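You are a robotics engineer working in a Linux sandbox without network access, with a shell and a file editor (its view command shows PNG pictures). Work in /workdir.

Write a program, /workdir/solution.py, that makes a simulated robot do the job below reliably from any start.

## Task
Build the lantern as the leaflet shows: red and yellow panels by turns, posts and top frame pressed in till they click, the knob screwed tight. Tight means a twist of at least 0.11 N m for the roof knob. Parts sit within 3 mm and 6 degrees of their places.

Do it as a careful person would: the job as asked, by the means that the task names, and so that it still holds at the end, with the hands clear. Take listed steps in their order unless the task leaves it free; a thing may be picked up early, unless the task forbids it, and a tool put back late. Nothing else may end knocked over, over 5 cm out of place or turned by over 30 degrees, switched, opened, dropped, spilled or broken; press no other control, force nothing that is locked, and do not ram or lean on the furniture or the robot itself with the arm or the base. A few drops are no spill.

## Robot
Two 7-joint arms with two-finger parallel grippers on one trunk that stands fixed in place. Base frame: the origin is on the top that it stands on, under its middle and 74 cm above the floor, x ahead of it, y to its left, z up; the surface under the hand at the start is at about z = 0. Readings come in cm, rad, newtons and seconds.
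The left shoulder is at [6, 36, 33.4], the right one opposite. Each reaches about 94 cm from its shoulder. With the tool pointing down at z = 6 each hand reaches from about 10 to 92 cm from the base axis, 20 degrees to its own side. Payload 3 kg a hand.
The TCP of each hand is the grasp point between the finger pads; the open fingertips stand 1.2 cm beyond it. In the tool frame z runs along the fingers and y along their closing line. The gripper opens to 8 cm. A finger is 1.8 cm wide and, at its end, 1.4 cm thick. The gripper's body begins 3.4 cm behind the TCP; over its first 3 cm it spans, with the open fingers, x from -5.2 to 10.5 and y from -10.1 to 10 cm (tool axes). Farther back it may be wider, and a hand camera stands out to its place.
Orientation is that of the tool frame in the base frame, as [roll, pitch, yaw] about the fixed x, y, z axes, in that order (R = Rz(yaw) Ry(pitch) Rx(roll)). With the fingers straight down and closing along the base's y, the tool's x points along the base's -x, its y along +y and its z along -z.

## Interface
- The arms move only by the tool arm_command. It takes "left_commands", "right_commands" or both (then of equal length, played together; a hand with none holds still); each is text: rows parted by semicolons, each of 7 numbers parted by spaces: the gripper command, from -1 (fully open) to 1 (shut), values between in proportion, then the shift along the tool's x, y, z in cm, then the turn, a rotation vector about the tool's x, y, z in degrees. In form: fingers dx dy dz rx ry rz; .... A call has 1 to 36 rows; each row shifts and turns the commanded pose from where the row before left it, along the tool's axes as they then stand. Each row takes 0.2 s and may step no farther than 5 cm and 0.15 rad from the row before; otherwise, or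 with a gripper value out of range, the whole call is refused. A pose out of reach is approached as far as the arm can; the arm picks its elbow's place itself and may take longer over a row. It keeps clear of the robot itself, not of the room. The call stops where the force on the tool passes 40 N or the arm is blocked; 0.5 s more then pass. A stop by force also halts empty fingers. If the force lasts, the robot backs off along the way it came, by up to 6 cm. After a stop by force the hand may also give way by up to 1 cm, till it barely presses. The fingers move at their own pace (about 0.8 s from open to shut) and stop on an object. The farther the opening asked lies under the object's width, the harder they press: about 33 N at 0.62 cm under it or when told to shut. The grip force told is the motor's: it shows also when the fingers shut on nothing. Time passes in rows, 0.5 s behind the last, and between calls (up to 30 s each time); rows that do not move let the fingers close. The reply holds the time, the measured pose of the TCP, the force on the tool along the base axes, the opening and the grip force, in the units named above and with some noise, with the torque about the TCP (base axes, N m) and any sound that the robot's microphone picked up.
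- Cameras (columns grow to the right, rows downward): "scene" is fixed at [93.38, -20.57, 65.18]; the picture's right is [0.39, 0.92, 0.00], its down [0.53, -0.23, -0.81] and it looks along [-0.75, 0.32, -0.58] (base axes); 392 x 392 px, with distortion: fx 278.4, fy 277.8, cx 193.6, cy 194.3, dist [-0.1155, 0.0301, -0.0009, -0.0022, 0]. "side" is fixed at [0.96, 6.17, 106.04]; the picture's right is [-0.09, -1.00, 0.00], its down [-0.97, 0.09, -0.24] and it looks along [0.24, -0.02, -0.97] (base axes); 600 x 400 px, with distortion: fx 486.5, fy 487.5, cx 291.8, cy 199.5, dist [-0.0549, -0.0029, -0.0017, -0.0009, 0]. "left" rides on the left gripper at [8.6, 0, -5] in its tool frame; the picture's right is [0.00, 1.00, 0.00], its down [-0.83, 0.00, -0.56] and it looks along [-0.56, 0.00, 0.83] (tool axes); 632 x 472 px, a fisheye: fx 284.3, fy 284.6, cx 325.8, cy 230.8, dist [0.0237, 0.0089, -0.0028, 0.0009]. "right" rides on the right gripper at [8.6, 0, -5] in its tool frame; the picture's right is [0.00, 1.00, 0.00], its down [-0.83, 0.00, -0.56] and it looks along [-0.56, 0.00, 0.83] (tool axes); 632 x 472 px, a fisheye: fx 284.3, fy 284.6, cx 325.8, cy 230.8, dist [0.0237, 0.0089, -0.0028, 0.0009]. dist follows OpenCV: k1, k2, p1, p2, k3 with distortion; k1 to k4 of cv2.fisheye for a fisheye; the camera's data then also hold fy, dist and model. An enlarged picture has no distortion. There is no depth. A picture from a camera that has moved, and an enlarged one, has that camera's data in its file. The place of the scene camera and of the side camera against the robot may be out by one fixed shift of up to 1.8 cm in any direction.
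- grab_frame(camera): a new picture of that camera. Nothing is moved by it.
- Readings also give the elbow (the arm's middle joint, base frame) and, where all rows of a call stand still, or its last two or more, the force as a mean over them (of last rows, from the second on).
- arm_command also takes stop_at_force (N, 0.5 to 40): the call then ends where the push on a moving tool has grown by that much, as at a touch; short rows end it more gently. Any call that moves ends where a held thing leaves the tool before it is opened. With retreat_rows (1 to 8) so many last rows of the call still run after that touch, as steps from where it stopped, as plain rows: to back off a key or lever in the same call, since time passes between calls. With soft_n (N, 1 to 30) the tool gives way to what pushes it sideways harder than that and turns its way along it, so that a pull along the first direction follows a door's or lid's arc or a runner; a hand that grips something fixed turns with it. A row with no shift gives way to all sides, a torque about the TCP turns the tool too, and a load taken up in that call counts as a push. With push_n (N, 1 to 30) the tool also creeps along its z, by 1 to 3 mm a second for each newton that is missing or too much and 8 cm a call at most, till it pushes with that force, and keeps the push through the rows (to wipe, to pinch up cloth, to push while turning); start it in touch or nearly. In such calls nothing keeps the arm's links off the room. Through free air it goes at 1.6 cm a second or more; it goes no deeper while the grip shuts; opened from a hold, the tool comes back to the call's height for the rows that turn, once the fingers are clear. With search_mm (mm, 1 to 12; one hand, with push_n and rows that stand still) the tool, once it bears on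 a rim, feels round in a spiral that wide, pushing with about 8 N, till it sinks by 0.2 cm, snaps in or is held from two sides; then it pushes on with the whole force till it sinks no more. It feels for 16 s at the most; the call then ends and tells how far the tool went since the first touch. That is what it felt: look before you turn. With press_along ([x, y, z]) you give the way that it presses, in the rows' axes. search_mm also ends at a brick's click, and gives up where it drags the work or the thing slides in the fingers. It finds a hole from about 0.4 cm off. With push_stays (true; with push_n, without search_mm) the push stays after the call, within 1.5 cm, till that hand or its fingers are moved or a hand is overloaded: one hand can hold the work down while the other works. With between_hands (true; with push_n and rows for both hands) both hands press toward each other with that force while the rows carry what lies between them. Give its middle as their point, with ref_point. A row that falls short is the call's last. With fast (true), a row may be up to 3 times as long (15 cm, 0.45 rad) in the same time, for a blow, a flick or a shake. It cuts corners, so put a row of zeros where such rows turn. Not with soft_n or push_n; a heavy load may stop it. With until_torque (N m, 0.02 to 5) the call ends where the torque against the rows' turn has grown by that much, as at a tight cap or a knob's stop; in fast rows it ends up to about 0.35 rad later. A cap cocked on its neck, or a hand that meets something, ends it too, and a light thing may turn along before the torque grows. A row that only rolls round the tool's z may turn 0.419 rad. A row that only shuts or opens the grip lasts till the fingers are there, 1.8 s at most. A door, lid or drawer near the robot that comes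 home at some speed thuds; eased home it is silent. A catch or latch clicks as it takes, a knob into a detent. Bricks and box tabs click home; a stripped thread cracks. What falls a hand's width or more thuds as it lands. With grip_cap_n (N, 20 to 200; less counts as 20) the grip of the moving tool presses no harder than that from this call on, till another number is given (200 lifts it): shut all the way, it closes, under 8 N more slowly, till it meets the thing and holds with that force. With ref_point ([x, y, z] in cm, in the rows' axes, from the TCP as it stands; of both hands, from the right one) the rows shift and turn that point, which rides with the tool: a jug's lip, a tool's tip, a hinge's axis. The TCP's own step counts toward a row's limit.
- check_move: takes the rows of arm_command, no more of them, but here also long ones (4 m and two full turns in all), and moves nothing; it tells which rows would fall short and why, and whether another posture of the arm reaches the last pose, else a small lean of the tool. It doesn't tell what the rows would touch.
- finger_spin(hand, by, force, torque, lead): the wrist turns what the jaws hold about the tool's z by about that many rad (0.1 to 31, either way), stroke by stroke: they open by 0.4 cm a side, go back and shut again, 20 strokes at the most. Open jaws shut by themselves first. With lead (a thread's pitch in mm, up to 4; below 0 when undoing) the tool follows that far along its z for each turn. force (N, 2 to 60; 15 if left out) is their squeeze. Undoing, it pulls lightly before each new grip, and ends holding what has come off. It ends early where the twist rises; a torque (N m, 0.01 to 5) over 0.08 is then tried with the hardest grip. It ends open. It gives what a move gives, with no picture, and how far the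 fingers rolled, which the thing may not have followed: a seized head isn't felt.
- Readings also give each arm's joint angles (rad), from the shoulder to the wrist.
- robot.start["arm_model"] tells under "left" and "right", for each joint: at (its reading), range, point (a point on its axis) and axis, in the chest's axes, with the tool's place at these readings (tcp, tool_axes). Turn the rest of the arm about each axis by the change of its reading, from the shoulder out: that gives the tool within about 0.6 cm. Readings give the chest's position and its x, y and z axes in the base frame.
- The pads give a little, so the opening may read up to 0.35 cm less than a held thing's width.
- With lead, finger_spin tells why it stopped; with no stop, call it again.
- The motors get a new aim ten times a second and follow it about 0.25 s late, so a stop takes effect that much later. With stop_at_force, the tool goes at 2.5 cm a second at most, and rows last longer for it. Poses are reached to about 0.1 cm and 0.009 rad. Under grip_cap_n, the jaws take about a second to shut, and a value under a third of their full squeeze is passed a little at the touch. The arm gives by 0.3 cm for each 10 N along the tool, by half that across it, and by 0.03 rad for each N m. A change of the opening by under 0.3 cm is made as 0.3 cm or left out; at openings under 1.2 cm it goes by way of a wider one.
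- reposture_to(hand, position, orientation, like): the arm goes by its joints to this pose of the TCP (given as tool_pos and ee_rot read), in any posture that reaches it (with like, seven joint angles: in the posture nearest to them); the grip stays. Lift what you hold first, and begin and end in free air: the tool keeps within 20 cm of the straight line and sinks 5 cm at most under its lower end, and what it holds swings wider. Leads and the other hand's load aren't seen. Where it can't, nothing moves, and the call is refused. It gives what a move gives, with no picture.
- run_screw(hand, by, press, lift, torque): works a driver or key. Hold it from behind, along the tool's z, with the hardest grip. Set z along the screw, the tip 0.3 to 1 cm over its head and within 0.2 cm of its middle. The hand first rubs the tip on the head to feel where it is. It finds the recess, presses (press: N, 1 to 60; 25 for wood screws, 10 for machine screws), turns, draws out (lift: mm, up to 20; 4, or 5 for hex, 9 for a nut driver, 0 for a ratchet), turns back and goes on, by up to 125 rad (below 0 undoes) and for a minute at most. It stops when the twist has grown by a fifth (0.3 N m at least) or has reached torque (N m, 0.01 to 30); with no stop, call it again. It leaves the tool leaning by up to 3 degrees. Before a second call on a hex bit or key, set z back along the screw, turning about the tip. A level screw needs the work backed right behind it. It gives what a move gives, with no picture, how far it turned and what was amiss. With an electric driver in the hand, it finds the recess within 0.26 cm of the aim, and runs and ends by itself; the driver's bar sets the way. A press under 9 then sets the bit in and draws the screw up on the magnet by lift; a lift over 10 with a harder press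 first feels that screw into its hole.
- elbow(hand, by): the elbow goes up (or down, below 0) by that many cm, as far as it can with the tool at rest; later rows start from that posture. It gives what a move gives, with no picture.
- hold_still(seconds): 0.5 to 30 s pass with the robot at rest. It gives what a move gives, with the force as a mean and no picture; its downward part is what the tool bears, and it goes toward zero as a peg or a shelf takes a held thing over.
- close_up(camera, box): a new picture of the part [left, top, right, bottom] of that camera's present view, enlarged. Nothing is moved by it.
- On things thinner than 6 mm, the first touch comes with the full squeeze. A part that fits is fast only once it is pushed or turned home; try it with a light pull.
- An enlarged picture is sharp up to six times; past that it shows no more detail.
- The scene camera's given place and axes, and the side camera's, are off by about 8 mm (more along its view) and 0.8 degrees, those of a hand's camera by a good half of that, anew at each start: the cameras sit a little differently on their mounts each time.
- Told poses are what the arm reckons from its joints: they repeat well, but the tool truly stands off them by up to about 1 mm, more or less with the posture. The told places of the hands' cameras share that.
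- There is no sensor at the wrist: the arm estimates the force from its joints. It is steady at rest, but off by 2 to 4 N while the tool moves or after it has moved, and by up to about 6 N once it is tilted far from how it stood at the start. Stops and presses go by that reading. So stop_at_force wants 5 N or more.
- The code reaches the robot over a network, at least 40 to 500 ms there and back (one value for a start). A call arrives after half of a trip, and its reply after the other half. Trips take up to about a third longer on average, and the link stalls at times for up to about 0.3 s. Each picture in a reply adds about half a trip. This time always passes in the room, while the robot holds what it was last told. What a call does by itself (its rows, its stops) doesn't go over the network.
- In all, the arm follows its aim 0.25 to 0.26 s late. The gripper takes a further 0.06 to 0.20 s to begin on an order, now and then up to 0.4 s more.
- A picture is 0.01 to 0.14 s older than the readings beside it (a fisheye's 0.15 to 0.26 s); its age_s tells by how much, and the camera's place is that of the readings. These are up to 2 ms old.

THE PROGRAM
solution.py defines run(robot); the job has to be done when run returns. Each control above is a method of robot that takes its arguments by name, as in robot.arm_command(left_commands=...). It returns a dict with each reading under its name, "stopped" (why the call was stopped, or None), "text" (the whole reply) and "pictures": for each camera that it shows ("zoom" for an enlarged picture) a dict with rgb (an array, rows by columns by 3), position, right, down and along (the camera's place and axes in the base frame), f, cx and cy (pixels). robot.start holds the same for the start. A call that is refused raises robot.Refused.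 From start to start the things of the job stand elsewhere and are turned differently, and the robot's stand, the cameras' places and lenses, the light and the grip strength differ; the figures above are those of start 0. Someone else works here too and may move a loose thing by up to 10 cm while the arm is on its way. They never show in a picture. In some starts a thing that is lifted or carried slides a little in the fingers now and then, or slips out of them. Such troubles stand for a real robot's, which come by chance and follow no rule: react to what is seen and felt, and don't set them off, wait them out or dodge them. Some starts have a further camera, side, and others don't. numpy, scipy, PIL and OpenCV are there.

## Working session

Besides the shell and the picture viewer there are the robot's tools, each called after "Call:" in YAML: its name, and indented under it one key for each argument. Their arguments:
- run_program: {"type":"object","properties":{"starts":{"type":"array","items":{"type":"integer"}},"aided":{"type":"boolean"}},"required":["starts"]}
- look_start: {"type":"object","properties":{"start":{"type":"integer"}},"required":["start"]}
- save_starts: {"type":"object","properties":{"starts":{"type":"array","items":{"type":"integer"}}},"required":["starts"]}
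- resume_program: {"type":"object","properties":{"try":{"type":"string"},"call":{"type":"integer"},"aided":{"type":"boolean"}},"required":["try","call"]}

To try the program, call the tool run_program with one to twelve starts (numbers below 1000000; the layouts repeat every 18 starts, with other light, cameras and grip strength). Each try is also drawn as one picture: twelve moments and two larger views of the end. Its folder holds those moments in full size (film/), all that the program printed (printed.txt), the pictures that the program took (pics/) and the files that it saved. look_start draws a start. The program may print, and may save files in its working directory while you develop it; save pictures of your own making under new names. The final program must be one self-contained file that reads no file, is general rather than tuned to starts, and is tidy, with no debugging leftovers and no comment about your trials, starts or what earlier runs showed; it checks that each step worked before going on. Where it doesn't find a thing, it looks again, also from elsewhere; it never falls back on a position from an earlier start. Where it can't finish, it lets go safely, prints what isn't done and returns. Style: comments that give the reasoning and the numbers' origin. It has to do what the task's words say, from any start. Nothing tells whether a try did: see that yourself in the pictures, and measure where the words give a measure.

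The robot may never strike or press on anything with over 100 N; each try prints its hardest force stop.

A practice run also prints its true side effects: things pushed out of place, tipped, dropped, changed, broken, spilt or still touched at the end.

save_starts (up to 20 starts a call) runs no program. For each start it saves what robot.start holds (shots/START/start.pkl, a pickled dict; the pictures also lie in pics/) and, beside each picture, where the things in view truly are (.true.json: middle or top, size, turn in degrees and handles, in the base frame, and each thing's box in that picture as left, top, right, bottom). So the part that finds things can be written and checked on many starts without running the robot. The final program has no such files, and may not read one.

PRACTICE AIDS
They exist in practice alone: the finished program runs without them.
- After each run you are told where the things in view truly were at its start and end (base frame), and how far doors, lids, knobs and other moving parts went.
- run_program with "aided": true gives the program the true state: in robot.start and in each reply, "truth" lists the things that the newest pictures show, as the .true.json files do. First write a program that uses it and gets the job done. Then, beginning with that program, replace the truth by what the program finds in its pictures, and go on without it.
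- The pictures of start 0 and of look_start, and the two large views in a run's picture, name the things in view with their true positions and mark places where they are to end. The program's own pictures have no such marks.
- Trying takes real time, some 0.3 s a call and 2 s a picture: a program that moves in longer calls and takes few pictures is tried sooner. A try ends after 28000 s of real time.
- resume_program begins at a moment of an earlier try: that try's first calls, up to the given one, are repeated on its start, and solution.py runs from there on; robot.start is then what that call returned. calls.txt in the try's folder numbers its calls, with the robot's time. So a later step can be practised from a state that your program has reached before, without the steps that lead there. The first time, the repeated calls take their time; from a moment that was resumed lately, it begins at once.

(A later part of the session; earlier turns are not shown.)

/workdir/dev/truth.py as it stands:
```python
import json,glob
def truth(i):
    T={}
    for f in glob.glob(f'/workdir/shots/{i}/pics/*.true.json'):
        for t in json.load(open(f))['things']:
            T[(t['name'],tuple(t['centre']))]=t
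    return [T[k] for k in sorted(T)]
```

```bash
cd /workdir; cat dev/lg.py dev/rf.py dev/mont.py dev/t8.py; ls runs shots; nproc; free -g
```

```text
import sys,re,glob
# lg.py run [from] [to] [-a]: compact log
a=[x for x in sys.argv[1:] if x!='-a']; full='-a' in sys.argv
d=sorted(glob.glob('/workdir/runs/'+a[0]+'*'))[0]; L=open(d+'/log.txt').read().splitlines()
i=next((k for k,l in enumerate(L) if len(a)>1 and re.search(a[1],l)),0)
j=next((k for k,l in enumerate(L) if k>i and len(a)>2 and re.search(a[2],l)),len(L))
out=[]
for l in L[i:j]:
    if not full and re.search(r'settle |travel',l): continue
    l=re.sub(r'step \[.*\] share','sh',l); l=re.sub(r'dbt.*','',l)
    l=re.sub(r"stopped in row (\d+) \(\w+ hand\): the force on the tool changed by as much[^']*",r'F\1',l).replace('arm_command ','')
    l=re.sub(r' +',' ',l)
    if ' truth ' in l: out[-1]+=re.sub(r'.*err','err',l); continue
    if re.search(r"! \d+ \['F\d+'\]",l): continue
    out.append(l[:230])
print('\n'.join(out))
exec(open('/workdir/dev/t1.py').read())
KINDS={k.name:k for k in (BASE,HOLDER,CANDLE,POST,RED,YELLOW,FRAME,ROOF,KNOB)}
def rdir(r): return glob.glob('/workdir/runs/%03d_*'%r)[0] if isinstance(r,int) else glob.glob('/workdir/runs/'+r)[0]
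def lf(r,n):
    d=rdir(r); f=pickle.load(open(f'{d}/fit{n:03d}.pkl','rb'))
    pics=[p for p in sorted(glob.glob(d+'/pics/*.png'),key=lambda p:int(os.path.basename(p).split('_')[0])) if not os.path.basename(p).startswith('000')]
    vs=[]
    for w in f['views']:
        v=View(dict(w['meta'],rgb=cv2.imread(pics[w['number']-1])[...,::-1].copy()),np.zeros(6)); v.pose=w['pose']; v.eye=v.pose[:3,3]; v.blockers=w['blockers']; v.truth=w['truth']; v.tool=w['tool']; vs.append(v)
    f['vs']=vs; return f
def resid(kind,pose,v,spheres=NO_BALLS,reach=8):
    "per point: local point, residual in cm (outward +), strength"
    m=kind.outline(apply(inverse(pose),v.eye[None])[0]); P=apply(pose,m.points)
    ok=v.inside(v.project(P))&~hidden(v.eye,P,np.vstack([spheres,v.blockers])); m=chosen(m,ok)
    px,ah,ou=(v.project(apply(pose,m.points+.01*d)) for d in (0,m.along,m.across))
    n=unit((ah-px)[:,::-1]*[1,-1]); n*=np.sign(((ou-px)*n).sum(1))[:,None]
    r=edge_responses(v,px,n,m.contrast,reach,kind.signed); k=r.argmax(1)
    sc=v.picture['f']/length(apply(pose,m.points)-v.eye)
    return m.points,(k*.5-reach)/sc,r.max(1),px,n,sc
def show(kind,pose,v,spheres=NO_BALLS,gain=1.3):
    im=np.clip(v.picture['rgb']*gain,0,255).astype(np.uint8); P,e,s,px,n,sc=resid(kind,pose,v,spheres,4)
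    for p,ee,ss,k in zip(px,e,s,sc):
        cv2.circle(im,tuple(int(a) for a in p*16),14,(0,255,0) if ss>EDGE_MIN and abs(ee*k)<1.5 else (0,255,255) if ss>EDGE_MIN else (255,0,255),-1,cv2.LINE_AA,4)
    return im
import sys
from PIL import Image
def mont(files,out='/workdir/view/a.png',cols=3,scale=1):
    ims=[Image.open(f).convert('RGB') for f in files]
    if scale!=1: ims=[i.resize((int(i.width*scale),int(i.height*scale)),Image.LANCZOS) for i in ims]
    w=max(i.width for i in ims)
    rows=[ims[k:k+cols] for k in range(0,len(ims),cols)]
    hs=[max(i.height for i in r) for r in rows]
    W=Image.new('RGB',(w*min(cols,len(ims)),sum(hs)))
    y=0
    for r,h in zip(rows,hs):
        for k,i in enumerate(r): W.paste(i,(k*w,y))
        y+=h
    W.save(out)
if __name__=='__main__':
    mont(sys.argv[3:],cols=int(sys.argv[1]),scale=float(sys.argv[2]))
exec(open('/workdir/dev/t1.py').read())
# planner dry run with a fake robot
W=pickle.load(open('/workdir/dev/worlds.pkl','rb')); TR=pickle.load(open('/workdir/dev/truth.pkl','rb'))
K={k.name:k for k in (TRAY,LEAFLET,BASE,HOLDER,CANDLE,POST,RED,YELLOW,FRAME,ROOF,KNOB)}
class R: 
    start=pickle.load(open('/workdir/shots/0/start.pkl','rb'))
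Arm.reaches=lambda s,p:True
Planner.use=lambda s,a:None
_note=note
def note(*a):
    if a[0]=='WAY': _note(*a)
for l in map(int,sys.argv[1:]):
    b=Builder(R()); tb=b.table; tb.things=[Thing(K[n],p,K[n] in (POST,RED,YELLOW)) for n,p in W[l]]
    tb.of(CANDLE)[0].pose=tpose(TR[l]['battery candle'][0])
    sl=[t.pose for t in tb.of(RED)+tb.of(YELLOW)]; tb.stands={POST:[t.pose for t in tb.of(POST)],RED:sl,YELLOW:sl}
    print('LAYOUT',l)
    for kind,seats in STEPS:
        for _ in seats:
          for rep in range(4):
            loose=[t for t in tb.of(kind) if t.seat is None]; th=max(loose,key=lambda t:(not t.racked or t.set_down>0,t.pose[0,3]))
            free=[s for s in seats if all(length(s[:3,3]-o.seat[:3,3])>1 for o in tb.of(kind) if o.seat is not None)]
            print('%-8s'%kind.name[:8],end='')
            try: w=b.planner.choose(th,free)
            except Setback as e: print('FAIL',e,describe(th.pose)); th.seat=free[0]; th.pose=tb.of(BASE)[0].pose@free[0]; break
            th.pose,th.seat=w.goal,w.seat; th.set_down+=1; th.racked=w.seat is None and kind in tb.stands
            if kind is KNOB and w.goal[2,2]>.8: th.pose=shift(*w.goal[:2,3],tb.floor(w.goal[None,:3,3])[0])
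            if w.seat is not None: break
runs:
002_start0
003_start0
004_start16
005_start16
006_start9
007_start4
008_start18
008_start19
008_start20
008_start21
008_start22
008_start23
008_start24
008_start25
008_start26
009_start27
009_start28
009_start29
009_start30
009_start31
009_start32
009_start33
009_start34
009_start35
010_start16
011_start16
012_start16
013_start16
014_start16
015_start16
016_start16
017_start16
018_start16
019_start16
020_start16
021_start16
022_start16
023_start16
024_start16
025_start16

shots:
0
1
10
11
12
13
14
15
16
17
2
3
4
5
6
7
8
9
2
               total        used        free      shared  buff/cache   available
Mem:               3           0           3           0           0           3
Swap:              0           0           0
```

```bash
cd /workdir; cat dev/t1.py; python3 dev/lg.py 023 | head -230
```

```text
import sys,glob,pickle,time
import os
_p=[open(f).read() for f in sorted(glob.glob('/workdir/src/*.py'))]; _p.insert(1,open('/workdir/src/0_dev.txt').read().replace('open("log.txt", "w")','sys.stdout'))
open('/workdir/dev/all.py','w').write(''.join(_p)); exec(compile(''.join(_p),'/workdir/dev/all.py','exec'))
np.set_printoptions(precision=3,suppress=True,linewidth=170)
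def rundir(l): return glob.glob(f'/workdir/runs/00[89]_start{l+18}')[0]
def ld(f,m=np.zeros(6)):
    d=pickle.load(open(f,'rb')); v=View(d['pic'],m); v.S=d['S']; v.hand=d['hand']; v.truth=d.get('truth') or d['S'].get('truth')
    v.tool=shift(*v.S[v.hand+'_tool_pos']); v.tool[:3,:3]=Rotation.from_euler('xyz',v.S[v.hand+'_ee_rot']).as_matrix(); return v
def draw(v,kind,pose,gain=1.3):
    im=np.clip(v.picture['rgb']*gain,0,255).astype(np.uint8)
    e=kind.outline(apply(inverse(pose),v.eye[None])[0])
    for p in v.project(apply(pose,e.points)):
        if abs(p).max()<5000: cv2.circle(im,tuple(int(a) for a in p*16),14,(0,255,0),-1,cv2.LINE_AA,4)
    return im
def save(ims,cols=3,scale=1,f='/workdir/view/a.png'):
    H=max(i.shape[0] for i in ims); W=max(i.shape[1] for i in ims)
    ims=[np.pad(i,((0,H-i.shape[0]),(0,W-i.shape[1]),(0,0))) for i in ims]; cols=min(cols,len(ims))
    ims+=[ims[0]*0]*(-len(ims)%cols)
    im=np.vstack([np.hstack(ims[k:k+cols]) for k in range(0,len(ims),cols)])
    cv2.imwrite(f,cv2.resize(im,None,fx=scale,fy=scale,interpolation=cv2.INTER_AREA)[...,::-1])
sys.path.insert(0,'/workdir/dev')
from truth import truth
def tpose(t): return shift(*t['centre'][:2],t['foot_top_z'][0])@turn('z',t['yaw'])
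import os
CAL=pickle.load(open('/workdir/dev/cal.pkl','rb')) if os.path.exists('/workdir/dev/cal.pkl') else None
def sv(l,n): return ld(f'{rundir(l)}/{n}.pkl',CAL[l,n[0]][0])
def rect(v,T,xs,ys,step=2,gain=1.4):
    from geo import grid
    P=apply(T,np.stack([*np.meshgrid(xs,ys),np.zeros((len(ys),len(xs)))],-1))
    u=v.project(P).astype(np.float32)
    return grid(cv2.remap(v.picture['rgb'],u[...,0],u[...,1],cv2.INTER_CUBIC),xs,ys,step,gain)
 28 found tray (37.38 25.65 0.00 T0.0 y1.9) 0.611
 29 found tray (38.74 -24.61 -0.00 T0.0 y-0.7) 0.55
 29 found leaflet (72.37 -0.46 0.00 T0.0 y1.8) 0.58
 29 found roof (42.22 -20.84 0.60 T0.0 y-13.3) 0.63
 29 found base (38.93 -0.38 0.00 T0.0 y30.3) 0.768
 30 found top frame (42.41 21.72 0.60 T0.0 y32.3) 0.782
 34 fit#1 base (39.38 0.23 1.08 T0.1 y30.4) sh 0.99 n207 err [0.38 0.23 1.08] tilt 0 yaw -90.0
 38 fit#2 base (39.16 -0.46 1.06 T0.1 y30.3) sh 1.00 n227 err [ 0.16 -0.46 1.06] tilt 0 yaw -90.0
 41 fit#3 base (39.16 -0.56 1.01 T0.2 y30.3) sh 0.92 n187 err [ 0.16 -0.56 1.01] tilt 0 yaw -90.0
 45 fit#4 base (38.49 -0.27 1.04 T0.2 y30.2) sh 0.96 n196 err [-0.51 -0.27 1.04] tilt 0 yaw -90.0
 46 mount right [ 0.207 -0.314 1.125 -0.004 0.001 0.004 -0.014 0.346 -0.004] 0.972 [0.029 0.019 0.019 0.001 0.001 0.003 0.008 0.008 0.003]
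 54 fit#5 base (39.18 0.23 -0.03 T0.1 y30.5) sh 0.96 n199 err [ 0.18 0.23 -0.03] tilt 0 yaw -90.0
 57 fit#6 base (38.84 0.00 -0.02 T0.1 y30.4) sh 0.93 n206 err [-0.16 0. -0.02] tilt 0 yaw -90.0
 61 fit#7 base (38.91 0.13 0.16 T0.2 y30.4) sh 0.84 n172 err [-0.08 0.12 0.16] tilt 0 yaw -90.0
 64 fit#8 base (39.08 -0.34 -0.04 T0.1 y30.4) sh 0.93 n190 err [ 0.08 -0.34 -0.04] tilt 0 yaw -90.0
 65 mount left [ 0.314 0.093 0.012 0.001 -0.002 0.004 0.211 -0.026 0.002] 0.937 [0.032 0.021 0.022 0.001 0.001 0.003 0.009 0.009 0.003]
 65 found tray (37.51 25.51 0.00 T0.0 y1.5) 0.647
 65 found tray (38.52 -24.71 0.00 T0.0 y-1.0) 0.681
 65 found leaflet (72.21 -0.51 0.00 T0.0 y1.5) 0.654
 66 found roof (42.16 -20.80 0.60 T0.0 y7.2) 0.659
 66 found base (38.86 0.10 0.00 T0.0 y31.8) 0.882
 67 found top frame (42.44 21.11 0.60 T0.0 y32.2) 0.911
 68 found candle holder (25.46 -2.70 0.00 T0.0 y21.2) 0.888
 75 found knob (25.85 -25.28 1.88 t90.0 h-102 y78) 0.666
 76 found candle (14.72 24.15 -0.00 T0.0 y15.2) 0.726
 76 ===== candle holder (25.46 -2.70 0.00 T0.0 y21.2) 100.1
 82 inspect candle holder (25.74 -2.85 0.00 T0.0 y-8.0) 0.909
 88 inspect candle holder (25.64 -2.69 2.80 t0.0 h-173 y7) 0.952
 89 fit#9 candle holder (25.54 -2.73 2.84 t0.0 h68 y6) sh 0.97 n147 err [ 0.13 -0.03 0.04] tilt 0 yaw -48.0
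 89 SETBACK no way to take the candle holder
 89 ===== candle holder (25.54 -2.73 2.84 t0.0 h68 y6) 123.5
 93 inspect candle holder (25.29 -2.78 2.80 t0.0 h171 y-9) 0.909
 99 inspect candle holder (25.61 -2.80 0.00 T0.0 y16.3) 0.952
 101 fit#10 candle holder (25.51 -2.75 -0.02 T0.1 y11.7) sh 0.97 n146 err [ 0.11 -0.05 -0.02] tilt 0 yaw -48.0
 107 WAY 1.6 left (25.51 -2.74 3.08 t0.1 h60 y-93) -> (39.13 -0.06 4.30 t0.0 h-135 y45) True 4.5
 111 fit#11 candle holder (25.56 -2.78 -0.02 T0.1 y11.7) sh 0.99 n75 err [ 0.16 -0.08 -0.02] tilt 0 yaw -48.0
 116 gripped candle holder 4.43 [ 0.032 -0. -0.032]
 124 fit#12 candle holder hold (38.99 -0.33 3.77 T0.9 y150.1) sh 0.67 n56 err [ 0.1 -0.02 -0.03] tilt 0 yaw 87.0
 124 fit#13 candle holder hold (39.02 -0.30 3.74 T0.5 y150.3) sh 0.75 n63 err [ 0.14 0. -0.06] tilt 0 yaw 87.0
 126 fit#14 lantern (39.11 -0.03 -0.00 T0.0 y30.1) sh 0.94 n148 
 131 touch -0.001 [ 0.103 -0.011] [-0.5 0.5 0.1]
 134 fit#15 candle holder (39.13 -0.11 1.31 T0.5 y150.1) sh 0.88 n38 err [ 0.03 -0.12 0.11] tilt 0 yaw 83.0
 134 ===== candle (14.72 24.15 -0.00 T0.0 y15.2) 182.3
 138 inspect candle (14.40 24.18 0.00 T0.0 y-1.8) 0.909
 146 inspect candle (14.95 24.24 0.00 T0.0 y-4.6) 0.951
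 147 fit#16 candle (14.84 24.02 -0.08 T0.2 y0.9) sh 0.80 n129 err [ 0.15 -0.08 -0.08] tilt 0 yaw 100.0
 151 WAY 3.4 right (14.85 24.02 4.62 t20.2 h-59 y121) -> (39.11 -0.03 6.20 t20.0 h-150 y30) True 3.6
 157 fit#17 candle (14.55 24.17 -0.10 T0.3 y0.9) sh 0.70 n53 err [-0.14 0.06 -0.1 ] tilt 0 yaw 100.0
 161 gripped candle 3.5 [ 0.005 0. -0.044]
 167 fit#18 candle hold (38.96 -0.12 6.03 T0.5 y-89.9) sh 0.90 n79 err [-0.01 -0.01 0.03] tilt 1 yaw 9.0
 168 fit#19 lantern (38.97 -0.01 0.04 T0.1 y30.0) sh 0.95 n159 
 175 touch -0.046 [-0.003 0.065] [1.2 0.3 0.7]
 179 fit#20 candle (38.90 0.03 1.44 T0.6 y-90.0) sh 0.90 n37 err [-0.13 0.02 -0.06] tilt 0 yaw 9.0
 179 ===== post (48.83 -35.64 0.60 T0.0 y89.0) 240.2
 180 WAY 0.1 right (48.83 -35.64 10.60 t0.0 h-1 y179) -> (33.76 -3.02 11.24 t0.1 h-171 y75) True 1.2
 185 fit#21 post (48.72 -35.54 0.61 T0.1 y89.0) sh 0.87 n95 err [-0.09 -0.03 -0.04] tilt 0 yaw -91.0
 189 gripped post 1.17 [-0.047 0. 0.05 ]
 195 fit#22 post hold (33.77 -3.11 4.19 T0.6 y-14.9) sh 0.84 n100 err [-0.03 0.06 -0.06] tilt 0 yaw 165.0
 197 fit#23 lantern (38.91 -0.03 0.01 T0.1 y30.1) sh 0.91 n162 
 200 touch 0.103 [ 0.027 -0.001] [2. 0.4 0.6]
 201 ! 175 ['heard: snap', 'F1']
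 202 pressed -0.047 [0.007 0.009] [ 5.7 2.8 -0.8] 1
 206 fit#24 post (33.73 -3.10 1.17 T0.2 y-14.9) sh 0.87 n95 err [-0.08 0.02 -0.08] tilt 0 yaw 165.0
 206 ===== post (44.63 -35.57 0.60 T0.0 y89.0) 275.5
 208 WAY 0.4 right (44.63 -35.57 10.60 t0.0 h-46 y134) -> (38.90 -6.04 11.21 t0.1 h-148 y-135) True 1.2
 211 fit#25 post (44.50 -35.49 0.61 T0.1 y89.0) sh 0.82 n91 err [-0.11 0.01 -0.04] tilt 0 yaw -91.0
 214 gripped post 1.17 [0.054 0. 0.069]
 220 fit#26 post hold (38.76 -6.07 4.13 T0.5 y-179.6) sh 0.92 n109 err [-0.09 0. -0.02] tilt 0 yaw 1.0
 221 fit#27 lantern (38.86 -0.04 0.03 T0.1 y30.1) sh 0.94 n297 
 227 ! 200 ['heard: snap', 'F1']
 227 touch 0.04 [-0.022 0.044] [ 0.7 -0.4 -1.7]
 230 fit#28 post (38.91 -6.02 1.39 T0.3 y-179.9) sh 0.95 n105 err [0.04 0.01 0.14] tilt 0 yaw 1.0
 230 ===== post (40.43 -35.49 0.60 T0.0 y89.0) 306.8
 235 WAY 1.0 right (40.43 -35.49 10.60 t10.0 h-1 y179) -> (33.65 2.94 11.22 t10.1 h-120 y60) True 1.2
 238 fit#29 post (40.29 -35.38 0.61 T0.0 y89.0) sh 0.83 n91 err [-0.11 0.02 -0.04] tilt 0 yaw -91.0
 243 gripped post 1.17 [ 0.046 -0. 0.021]
 249 fit#30 post hold (33.48 2.83 4.21 T1.3 y-30.1) sh 0.97 n119 err [-0.03 0.03 -0.04] tilt 1 yaw 150.0
 250 fit#31 lantern (38.92 -0.09 0.01 T0.1 y29.9) sh 0.86 n337 
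 252 touch 0.123 [-0.027 0.023] [ 1.8 1.5 -0.9]
 254 ! 224 ['heard: snap', 'F1']
 255 pressed -0.027 [-0.007 0.053] [ 0.2 3.7 -0.4] 3
 258 fit#32 post (33.65 2.90 1.24 T0.1 y-30.1) sh 0.89 n97 err [-0.05 0.01 -0.01] tilt 0 yaw 150.0
 258 ===== post (36.23 -35.42 0.60 T0.0 y89.0) 341.3
 263 WAY 1.7 right (36.23 -35.42 10.60 t20.0 h-1 y179) -> (44.10 -3.10 11.22 t20.0 h-135 y45) True 1.2
 266 fit#33 post (36.06 -35.32 0.62 T0.1 y89.0) sh 0.83 n91 err [-0.15 -0.02 -0.03] tilt 0 yaw -91.0
 269 gripped post 1.17 [-0.013 0. 0.05 ]
 275 fit#34 post hold (43.87 -3.29 4.29 T1.1 y-44.8) sh 0.90 n110 err [-0.04 0.09 0.04] tilt 0 yaw 135.0
 276 fit#35 lantern (38.86 -0.09 0.04 T0.1 y30.2) sh 0.84 n394 
 281 touch 0.908 [0.011 0.07 ] [ 1.5 0.6 -0.9]
 282 ! 249 ['heard: snap', 'F1']
 283 pressed -0.022 [0.121 0.09 ] [ 2.8 0.8 -1.4] 4
 286 fit#36 post (44.06 -3.14 1.26 T0.1 y-44.8) sh 0.97 n106 err [-0.04 -0.03 0.01] tilt 0 yaw 135.0
 286 ===== post (32.03 -35.34 0.60 T0.0 y89.0) 378.8
 292 WAY 2.0 left (32.03 -35.34 10.60 t0.0 h-166 y14) -> (38.84 5.93 11.23 t0.1 h107 y45) True 1.2
 297 fit#37 post (32.07 -35.33 0.61 T0.1 y89.0) sh 0.91 n98 err [ 0.07 -0.12 -0.04] tilt 0 yaw -91.0
 300 gripped post 1.17 [-0.005 0. 0.087]
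 305 fit#38 post hold (38.64 5.91 4.23 T0.4 y120.4) sh 0.91 n109 err [ 0.08 -0.07 -0.02] tilt 0 yaw -59.0
 307 fit#39 lantern (39.05 -0.20 0.03 T0.1 y30.0) sh 0.81 n450 
 310 ! 272 ['heard: snap', 'F1']
 310 touch 0.0 [0.031 0.042] [-0.5 3.7 -0.1]
 314 fit#40 post (39.01 5.85 1.36 T0.3 y120.0) sh 0.96 n104 err [ 0.08 -0.06 0.11] tilt 0 yaw -59.0
 314 ===== post (27.83 -35.27 0.60 T0.0 y89.0) 413.3
 316 WAY 2.2 left (27.83 -35.27 10.60 t10.0 h59 y-121) -> (44.25 2.82 11.22 t10.1 h134 y-45) True 1.2
 321 fit#41 post (27.94 -35.22 0.60 T0.0 y89.0) sh 0.95 n105 err [ 0.14 -0.02 -0.05] tilt 0 yaw -91.0
 325 gripped post 1.17 [ 0.018 -0. -0.107]
 331 fit#42 post hold (44.28 2.73 4.25 T0.3 y165.1) sh 0.82 n98 err [ 0.12 0.03 -0. ] tilt 0 yaw -15.0
 333 fit#43 lantern (39.01 -0.16 0.01 T0.1 y30.1) sh 0.82 n604 
 335 touch 0.149 [ 0.034 -0.012] [-1.1 2. 1.9]
 337 ! 295 ['heard: snap', 'F1']
 338 pressed 0.009 [ 0.004 -0.012] [ 1.3 3.3 -0.4] 6
 341 fit#44 post (44.22 2.88 1.27 T0.1 y165.1) sh 0.95 n105 err [ 0.12 -0. 0.02] tilt 0 yaw -14.0
 341 ===== red panel (43.56 35.42 0.60 T0.0 y91.5) 450.1
 341 WAY 0.8 left (43.56 35.42 10.30 t0.0 h91 y-89) -> (33.83 -0.15 10.92 t0.1 h65 y-90) True 0.3
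 345 fit#45 red panel (43.69 35.72 0.59 T1.4 y91.2) sh 0.92 n48 err [ 0.13 0.03 -0.02] tilt 1 yaw -88.0
 349 gripped red panel 0.26 [-0.002 0. -0.023]
 355 fit#46 red panel hold (29.93 -0.20 14.80 T0.2 y89.3) sh 1.00 n56 err [ 0.12 -0.07 0. ] tilt 0 yaw -90.0
 357 fit#47 lantern (39.04 -0.15 0.01 T0.1 y30.1) sh 0.81 n665 
 370 touch -0.018 [ 0.021 -0.054] [-1.2 0.6 2.3]
 374 fit#48 red panel (33.84 0.00 1.00 T3.5 y90.1) sh 0.83 n10 err [-0.05 0.44 -0.21] tilt 2 yaw -89.0
 374 ===== red panel (30.96 35.09 0.60 T0.0 y91.5) 487.9
 378 way? 2.3 right (30.96 35.09 10.30 t0.0 h-89 y91) -> (41.65 -4.63 10.92 t0.1 h55 y-150) 8 right hand would fall short: row 7 (row 7: the arm would meet the other arm; short by 1.1 cm and 0.0 rad; another posture of the arm rea
 380 way? 2.4 right (30.96 35.09 10.30 t0.0 h91 y-89) -> (41.65 -4.63 10.92 t0.1 h55 y-150) 12 right hand would fall short: row 11 (row 11: the arm would meet the other arm; short by 1.2 cm and 0.0 rad; another posture of the arm 
 382 way? 3.3 right (30.96 35.09 10.90 t0.0 h-89 y91) -> (41.65 -4.63 11.52 t0.1 h55 y-150) 8 right hand would fall short: row 7 (row 7: the arm would meet the other arm; short by 1.2 cm and 0.0 rad; another posture of the arm rea
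 384 way? 3.4 right (30.96 35.09 10.90 t0.0 h91 y-89) -> (41.65 -4.63 11.52 t0.1 h55 y-150) 12 right hand would fall short: row 11 (row 11: the arm would meet the other arm; short by 1.2 cm and 0.0 rad; another posture of the arm 
 385 WAY 4.3 right (30.96 35.09 10.90 t10.0 h-89 y91) -> (41.65 -4.63 11.52 t9.9 h-150 y30) True 0.3
 390 fit#49 red panel (30.94 35.31 0.60 T1.3 y92.1) sh 1.00 n52 err [-0.08 0.01 -0. ] tilt 1 yaw -88.0
 393 gripped red panel 0.26 [ 0. 0. -0.018]
 399 fit#50 red panel hold (43.61 -8.03 14.70 T0.3 y30.1) sh 0.96 n54 err [-0.06 -0.03 -0. ] tilt 0 yaw -150.0
 401 fit#51 lantern (38.82 -0.17 0.03 T0.1 y30.0) sh 0.84 n645 
 412 touch -0.03 [0.023 0.001] [ 1.7 0.9 -0.1]
 415 fit#52 red panel (41.42 -4.67 1.24 T0.1 y30.0) sh 0.00 n0 err [ 0.13 -0.26 0.04] tilt 3 yaw -150.0
 415 ===== red panel (26.76 34.98 0.60 T0.0 y91.5) 537.5
 417 way? 4.4 right (26.76 34.98 10.30 t0.0 h91 y-89) -> (41.42 4.34 10.93 t0.1 h72 y-30) 11 right hand would fall short: row 10, 11, 12 (row 10: the arm would meet the other arm; short by 4.5 cm and 0.0 rad; another posture of th
 418 way? 4.6 right (26.76 34.98 10.30 t10.0 h-89 y91) -> (41.42 4.34 10.93 t10.0 h150 y-30) 6 right hand would fall short: row 5 (row 5: the arm would meet the other arm; short by 2.1 cm and 0.0 rad; another posture of the arm re
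 420 WAY 5.4 right (26.76 34.98 10.30 t10.0 h-89 y-89) -> (41.42 4.34 10.93 t10.0 h150 y150) True 0.3
 426 fit#53 red panel (26.69 35.25 0.59 T0.6 y91.3) sh 1.00 n52 err [-0.15 0.06 -0.01] tilt 0 yaw -88.0
 430 gripped red panel 0.26 [ 0.014 0. -0.032]
 438 fit#54 red panel hold (43.40 7.68 14.61 T0.3 y-30.1) sh 0.84 n47 err [-0.03 -0. 0.01] tilt 1 yaw 150.0
 439 fit#55 lantern (38.91 -0.15 0.04 T0.0 y30.1) sh 0.79 n605 
 446 touch -0.04 [0.033 0.025] [0.7 0. 0.8]
 450 fit#56 red panel (41.48 4.30 1.23 T1.1 y-30.0) sh 0.85 n11 err [-0.07 -0. 0.03] tilt 2 yaw 150.0
 450 ===== yellow panel (47.76 35.53 0.60 T0.0 y91.5) 582.1
 454 WAY 0.4 left (47.76 35.53 10.30 t0.0 h91 y-89) -> (36.30 4.36 10.93 t0.0 h108 y-150) True 0.3
 458 fit#57 yellow panel (47.90 35.81 0.58 T1.4 y91.3) sh 0.98 n51 err [ 0.07 0.01 -0.02] tilt 1 yaw -88.0
 461 gripped yellow panel 0.26 [-0.03 0. 0.01]
 466 fit#58 yellow panel hold (34.27 7.75 14.51 T0.6 y29.2) sh 0.98 n55 err [ 0.04 -0.09 -0.09] tilt 1 yaw -150.0
 467 fit#59 lantern (39.06 -0.17 0.03 T0.0 y30.1) sh 0.70 n506 
 476 touch 1.001 [ 0.084 -0.019] [-0.6 2. 1.6]
 478 pressed 0.931 [ 0.004 -0.019] [-1.3 1.2 -0.7] 6
 481 fit#60 yellow panel hold (34.47 7.80 14.76 T0.5 y29.8) sh 0.98 n55 err [ 0.07 -0.05 -0.04] tilt 0 yaw -149.0
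 482 fit#61 lantern (39.07 -0.18 0.01 T0.1 y30.2) sh 0.71 n525 
 494 touch 1.007 [ 0.039 -0.015] [-1. 0.4 0.9]
 496 pressed -0.053 [0.029 0.005] [-1. 0.9 1.1] 6
 499 fit#62 yellow panel (36.59 4.39 0.99 T3.4 y30.2) sh 0.83 n10 err [ 0.46 0.06 -0.22] tilt 0 yaw -149.0
 499 ===== yellow panel (39.36 35.31 0.60 T0.0 y91.5) 653.0
 499 WAY 1.9 left (39.36 35.31 10.30 t0.0 h91 y-89) -> (36.49 -4.68 10.91 t0.1 h59 y-30) True 0.3
 502 fit#63 yellow panel (39.48 35.56 0.59 T1.6 y91.4) sh 1.00 n52 err [ 0.14 -0.03 -0.01] tilt 2 yaw -88.0
 505 gripped yellow panel 0.26 [ 0.048 0. -0.028]
 510 fit#64 yellow panel hold (34.60 -8.10 14.85 T0.6 y150.4) sh 0.86 n48 err [ 0.18 -0.05 -0.05] tilt 0 yaw -30.0
 512 fit#65 lantern (39.01 -0.15 0.03 T0.1 y30.3) sh 0.76 n537 
 520 touch -0.047 [0.08 0.034] [0.1 1.8 2.7]
 524 fit#66 yellow panel (36.29 -4.58 1.01 T3.5 y150.3) sh 0.83 n10 err [-0.5 -0.01 -0.2 ] tilt 3 yaw -30.0
 524 ===== yellow panel (35.16 35.20 0.60 T0.0 y91.5) 688.5
 527 WAY 2.4 right (35.16 35.20 10.30 t0.0 h-89 y91) -> (44.21 -0.12 10.92 t0.1 h56 y90) True 0.3
 531 fit#67 yellow panel (35.11 35.43 0.61 T1.6 y91.9) sh 0.98 n51 err [-0.03 -0.07 0.01] tilt 2 yaw -88.0
 535 gripped yellow panel 0.26 [ 0.009 -0. -0.034]
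 540 fit#68 yellow panel hold (48.02 -0.18 14.76 T0.4 y89.7) sh 1.00 n56 err [-0.04 0.03 -0.04] tilt 0 yaw -90.0
 542 fit#69 lantern (38.86 -0.16 0.05 T0.1 y30.3) sh 0.73 n484 
 552 touch -0.06 [0.057 0.024] [ 0.2 -0.4 0.6]
 555 fit#70 yellow panel (44.03 -0.29 1.03 T3.2 y90.2) sh 0.92 n11 err [-0.01 -0.39 -0.17] tilt 1 yaw -89.0
 555 ===== top frame (42.44 21.11 0.60 T0.0 y32.2) 734.0
 558 inspect top frame (42.37 21.10 0.60 T0.0 y39.6) 0.872
 566 inspect top frame (42.69 20.92 0.60 T0.0 y31.9) 0.928
 567 fit#71 top frame (42.40 21.20 0.61 T0.2 y31.7) sh 0.92 n281 err [ 3.5 15.31 -3.29] tilt 0 yaw -59.0
 567 WAY 0.4 left (42.40 21.21 4.31 t0.2 h74 y47) -> (38.85 -0.13 16.15 t0.1 h100 y45) True 2.2
 571 fit#72 top frame (42.57 21.22 0.60 T0.1 y31.7) sh 0.89 n144 err [ 3.68 15.33 -3.3 ] tilt 0 yaw -59.0
 574 gripped top frame 2.1 [-0.026 -0. -0.04 ]
 578 fit#73 top frame hold (28.98 9.63 17.52 T0.3 y30.3) sh 0.75 n107 err [-4.72 6.72 13.62] tilt 0 yaw 150.0
 578 fit#74 top frame hold (28.98 9.64 17.52 T0.2 y30.3) sh 0.75 n107 err [-4.72 6.72 13.62] tilt 0 yaw 150.0
 580 fit#75 lantern (39.02 -0.15 0.07 T0.1 y30.4) sh 0.56 n270 
 587 touch 0.076 [0.042 0.011] [0.3 1.6 0.9]
 589 ! 531 ['heard: snap', 'F1']
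 590 pressed -0.304 [-0.018 0.001] [ 1.8 0. -0.7] 7
 595 fit#76 top frame (39.04 -0.21 12.38 T0.2 y30.4) sh 0.68 n23 err [-2.26 4.08 9.08] tilt 5 yaw -150.0
 595 ===== roof (42.16 -20.80 0.60 T0.0 y7.2) 790.9
 600 inspect roof (42.17 -20.54 0.60 T0.0 y27.5) 0.743
 612 inspect roof (42.24 -20.65 0.60 T0.0 y26.6) 0.854
 613 fit#77 roof (42.08 -21.06 0.72 T0.4 y28.0) sh 0.83 n173 err [0.09 0.05 0.12] tilt 0 yaw -91.0
 614 WAY 0.4 right (42.10 -21.03 5.47 t0.4 h45 y28) -> (39.02 -0.12 18.42 t0.1 h91 y-135) True 3.0
 619 fit#78 roof (41.84 -21.18 0.74 T0.2 y28.0) sh 0.71 n74 err [-0.16 -0.07 0.14] tilt 0 yaw -91.0
 623 gripped roof 2.94 [-0.004 -0. 0.017]
 634 fit#79 roof hold (48.89 -10.05 22.70 T1.1 y-134.9) sh 0.34 n33 err [0.02 0.09 0.1 ] tilt 0 yaw 106.0
 634 fit#80 roof hold (48.90 -10.06 22.76 T1.9 y-134.9) sh 0.38 n37 err [0.05 0.1 0.16] tilt 0 yaw 106.0
 635 fit#81 lantern (38.86 -0.19 0.09 T0.1 y30.9) sh 0.28 n86 
 641 fit#82 roof hold (42.45 -0.01 22.70 T0.6 y-129.6) sh 0.43 n42 err [-0.04 0.06 0.1 ] tilt 1 yaw 112.0
 641 fit#83 roof hold (42.49 -0.02 22.75 T0.4 y-129.9) sh 0.34 n33 err [0. 0.08 0.15] tilt 1 yaw 112.0
 642 fit#84 lantern (31.78 8.75 -0.01 T0.0 y34.6) sh 0.02 n7 
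 647 fit#85 roof hold (28.20 -2.52 22.60 T0.3 y-143.6) sh 0.37 n36 err [0.01 0.09 0.1 ] tilt 1 yaw 98.0
 647 fit#86 roof hold (28.22 -2.53 22.64 T0.7 y-143.5) sh 0.36 n35 err [0.03 0.1 0.14] tilt 1 yaw 98.0
 649 fit#87 lantern (19.77 8.73 0.01 T0.0 y21.0) sh 0.01 n2 
 650 SETBACK the lantern can't be made out
```

View /workdir/start0/pics/000_scene.png

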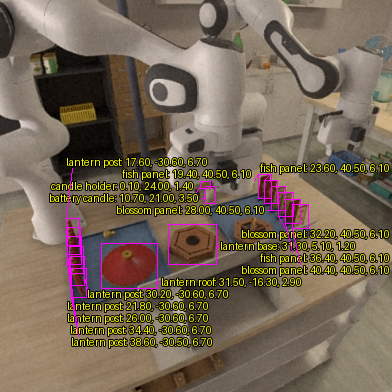

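```bash
cd /workdir; ls view pics | head -60; ls runs/023_start16 | head -20; ls runs/023_start16/film; python3 dev/mont.py 4 0.75 runs/023_start16/fit0{75,76,78,79,81,82}.jpg runs/023_start16/fit0{62,69}.jpg
```

```text
pics:

view:
a.png
leaf.png
sides0.png
sides1.png
calls.txt
film
film.png
fit001.jpg
fit001.pkl
fit002.jpg
fit002.pkl
fit003.jpg
fit003.pkl
fit004.jpg
fit004.pkl
fit005.jpg
fit005.pkl
fit006.jpg
fit006.pkl
fit007.jpg
fit007.pkl
fit008.jpg
fit008.pkl
fit009.jpg
00_0s.png
01_42s.png
02_66s.png
03_109s.png
04_149s.png
05_212s.png
06_266s.png
07_369s.png
08_461s.png
09_633s.png
10_745s.png
11_850s.png
```

View /workdir/view/a.png

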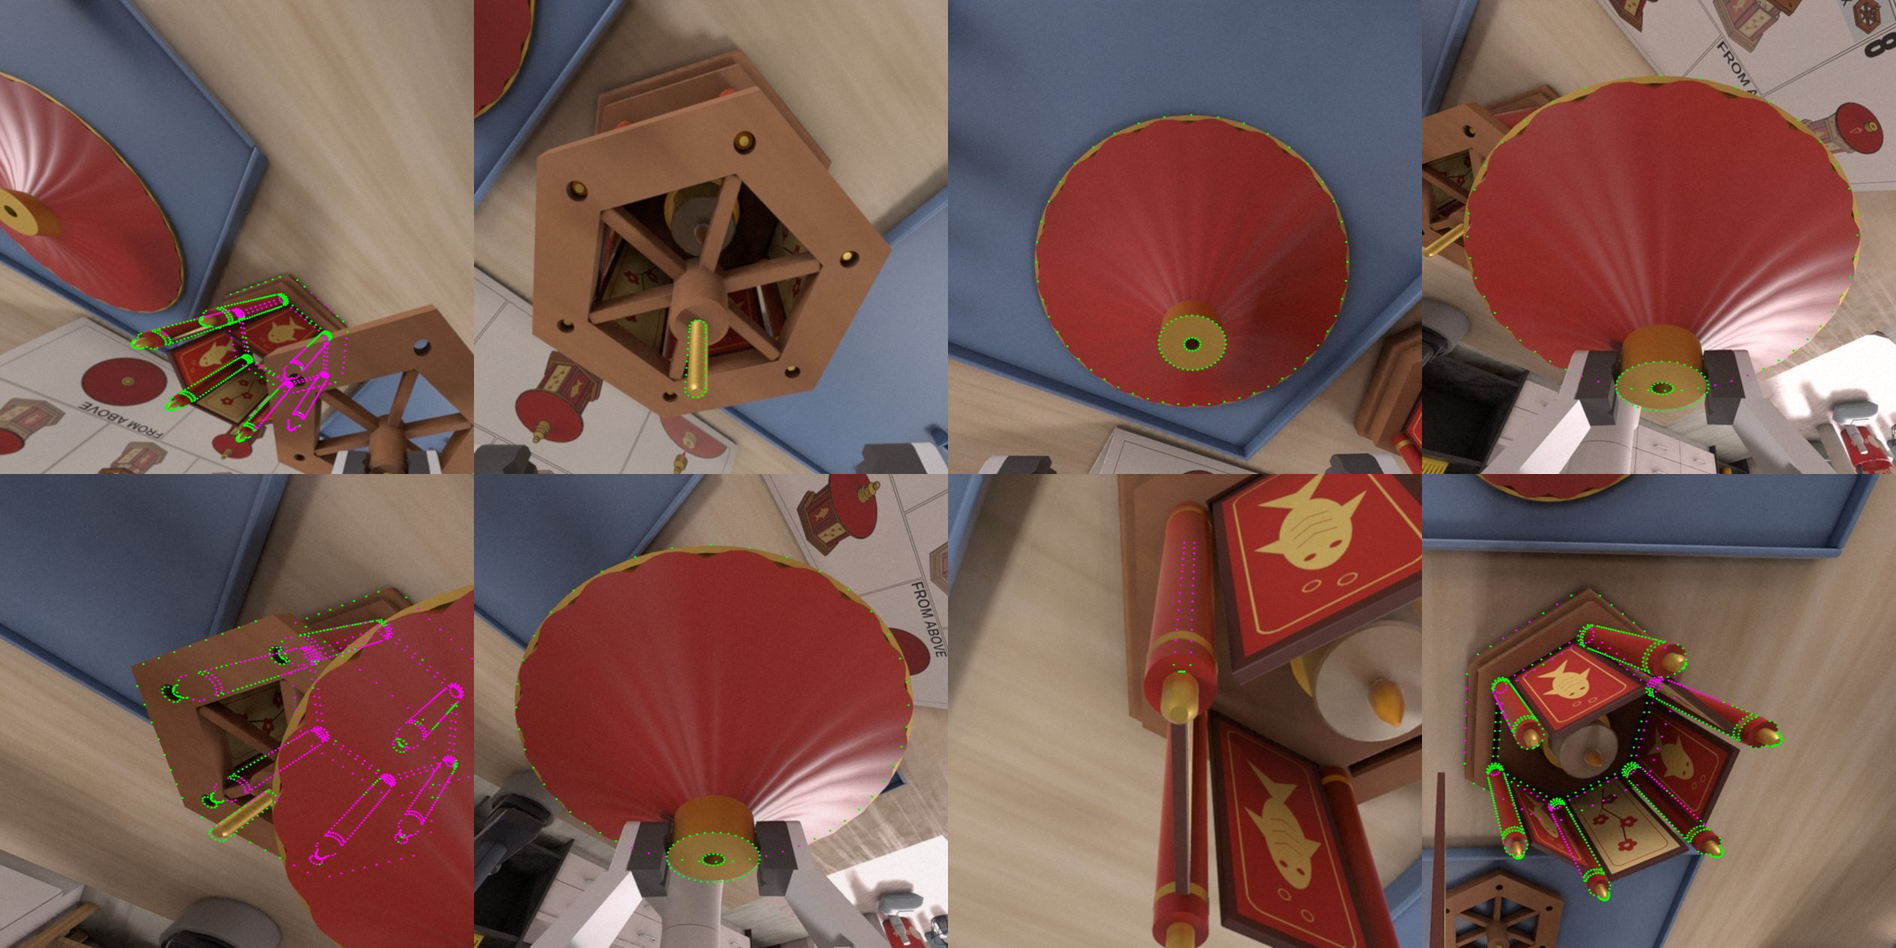

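View /workdir/view/leaf.png

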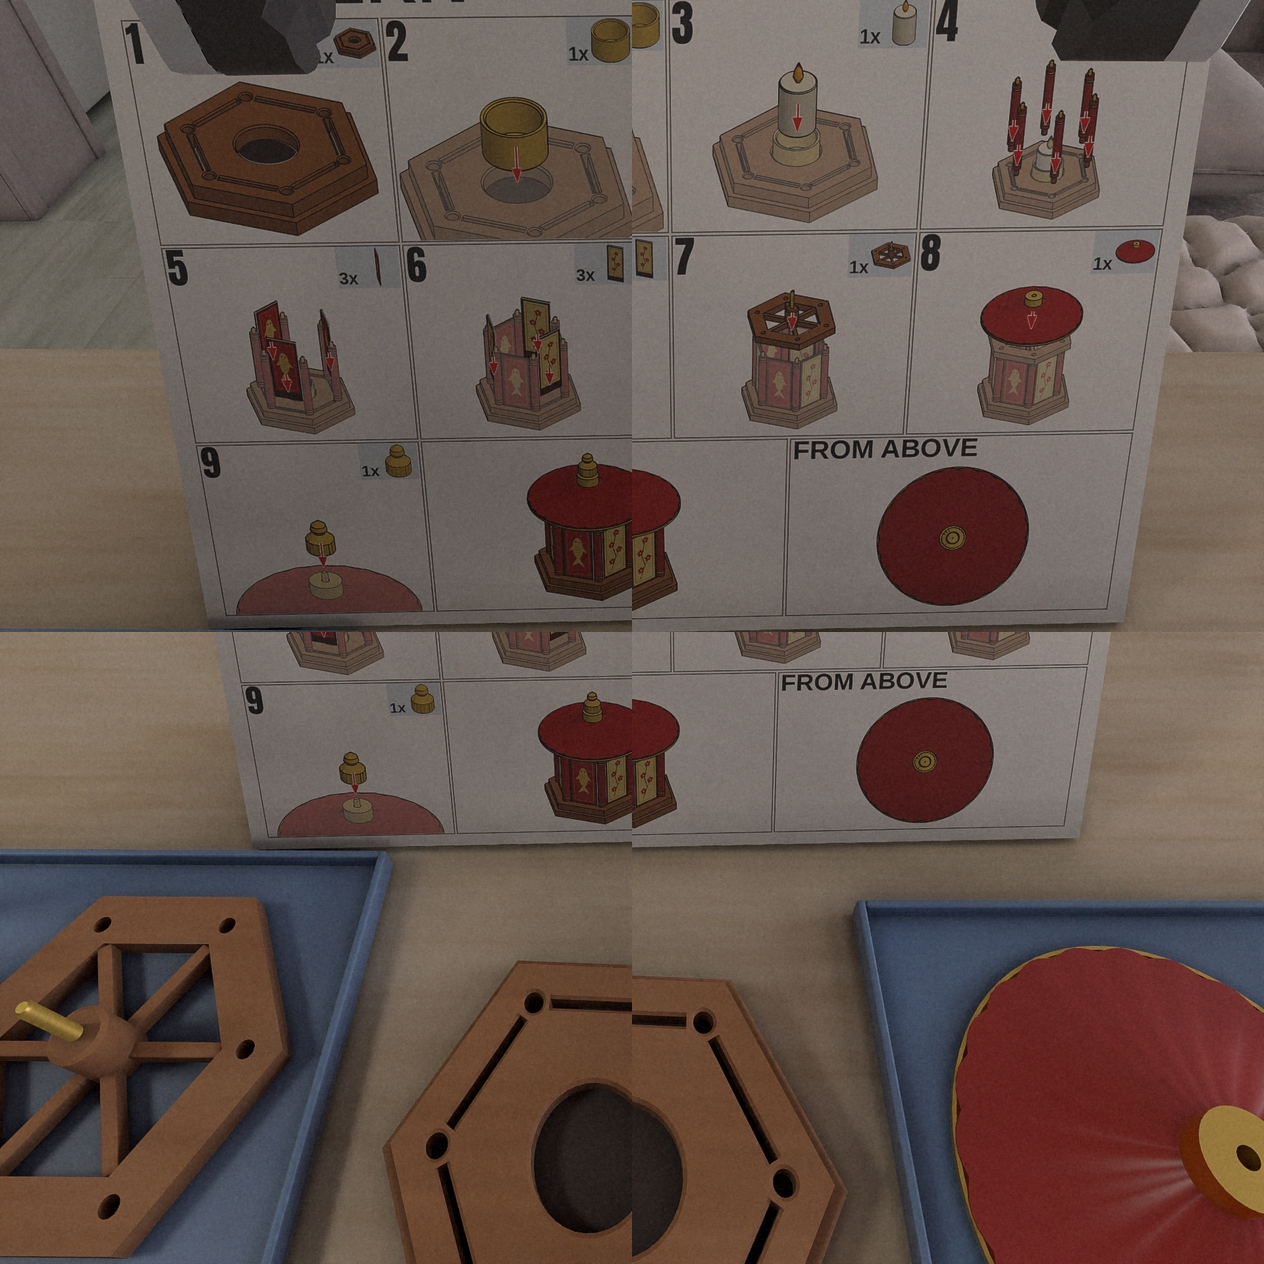

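```bash
cd /workdir; cat runs/025*/printed.txt | tail -40; cat solution.py | tail -40; ls runs/024* | head -30
```

```text
start None None [([33.7, -0.2, 6.7], 0)]
open 0.72 [33.78, -0.1, 10.88] [([33.7, -0.2, 6.7], 0)]
wait 0.72 [33.78, -0.1, 10.88] [([33.7, -0.2, 6.7], 0)]
up 0.72 [33.8, -0.13, 13.83] [([33.7, -0.2, 6.7], 0)]
up 0.72 [33.82, -0.11, 17.82] [([33.7, -0.2, 6.7], 0)]
wait 0.72 [33.82, -0.13, 17.82] [([33.7, -0.2, 6.7], 0)]
end None None [([33.7, -0.2, 6.7], 0)]
def run(robot):
    h="left"
    def tr(r,tag):
        print(tag, r.get(h+"_gripper_width"), r.get(h+"_tool_pos"), [(t['centre'],t['tilt']) for t in r.get('truth',[]) if 'panel' in t['name'] and t['centre'][1]<20])
    def cmd(s,**k): return robot.arm_command(**{h+"_commands":s},**k)
    tr(robot.grab_frame(camera=h),'start')
    f=1-0.62/4
    tr(cmd(f"{f} 0 0 0 0 0 0"),'open')
    tr(robot.hold_still(seconds=1),'wait')
    tr(cmd(";".join([f"{f} 0 0 -0.5 0 0 0"]*6)),'up')
    tr(cmd(f"{f} 0 0 -4 0 0 0"),'up')
    tr(robot.hold_still(seconds=10),'wait')
    tr(robot.grab_frame(camera=h),'end')
calls.txt
film
film.png
pics
printed.txt
solution.py
```

```bash
cd /workdir; grep -l -i "finger_spin" runs/*/calls.txt; for r in 017 018 019; do echo == $r; grep -i -E "roll|twist|spin" runs/${r}_*/printed.txt | cut -c1-260 | head -12; done; sed -n '172,177p' runs/023*/calls.txt | cut -c1-150; python3 dev/mont.py 4 0.6 runs/023_start16/fit0{11,12,22,26,15,20,24,46}.jpg
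```

```text
runs/015_start16/calls.txt
runs/016_start16/calls.txt
runs/017_start16/calls.txt
runs/018_start16/calls.txt
runs/019_start16/calls.txt
== 017
== 018
== 019
172 265.8 s arm_command
173 266.8 s arm_command
174 268.4 s arm_command
175 269.7 s arm_command
176 270.8 s hold_still
177 271.8 s arm_command
```

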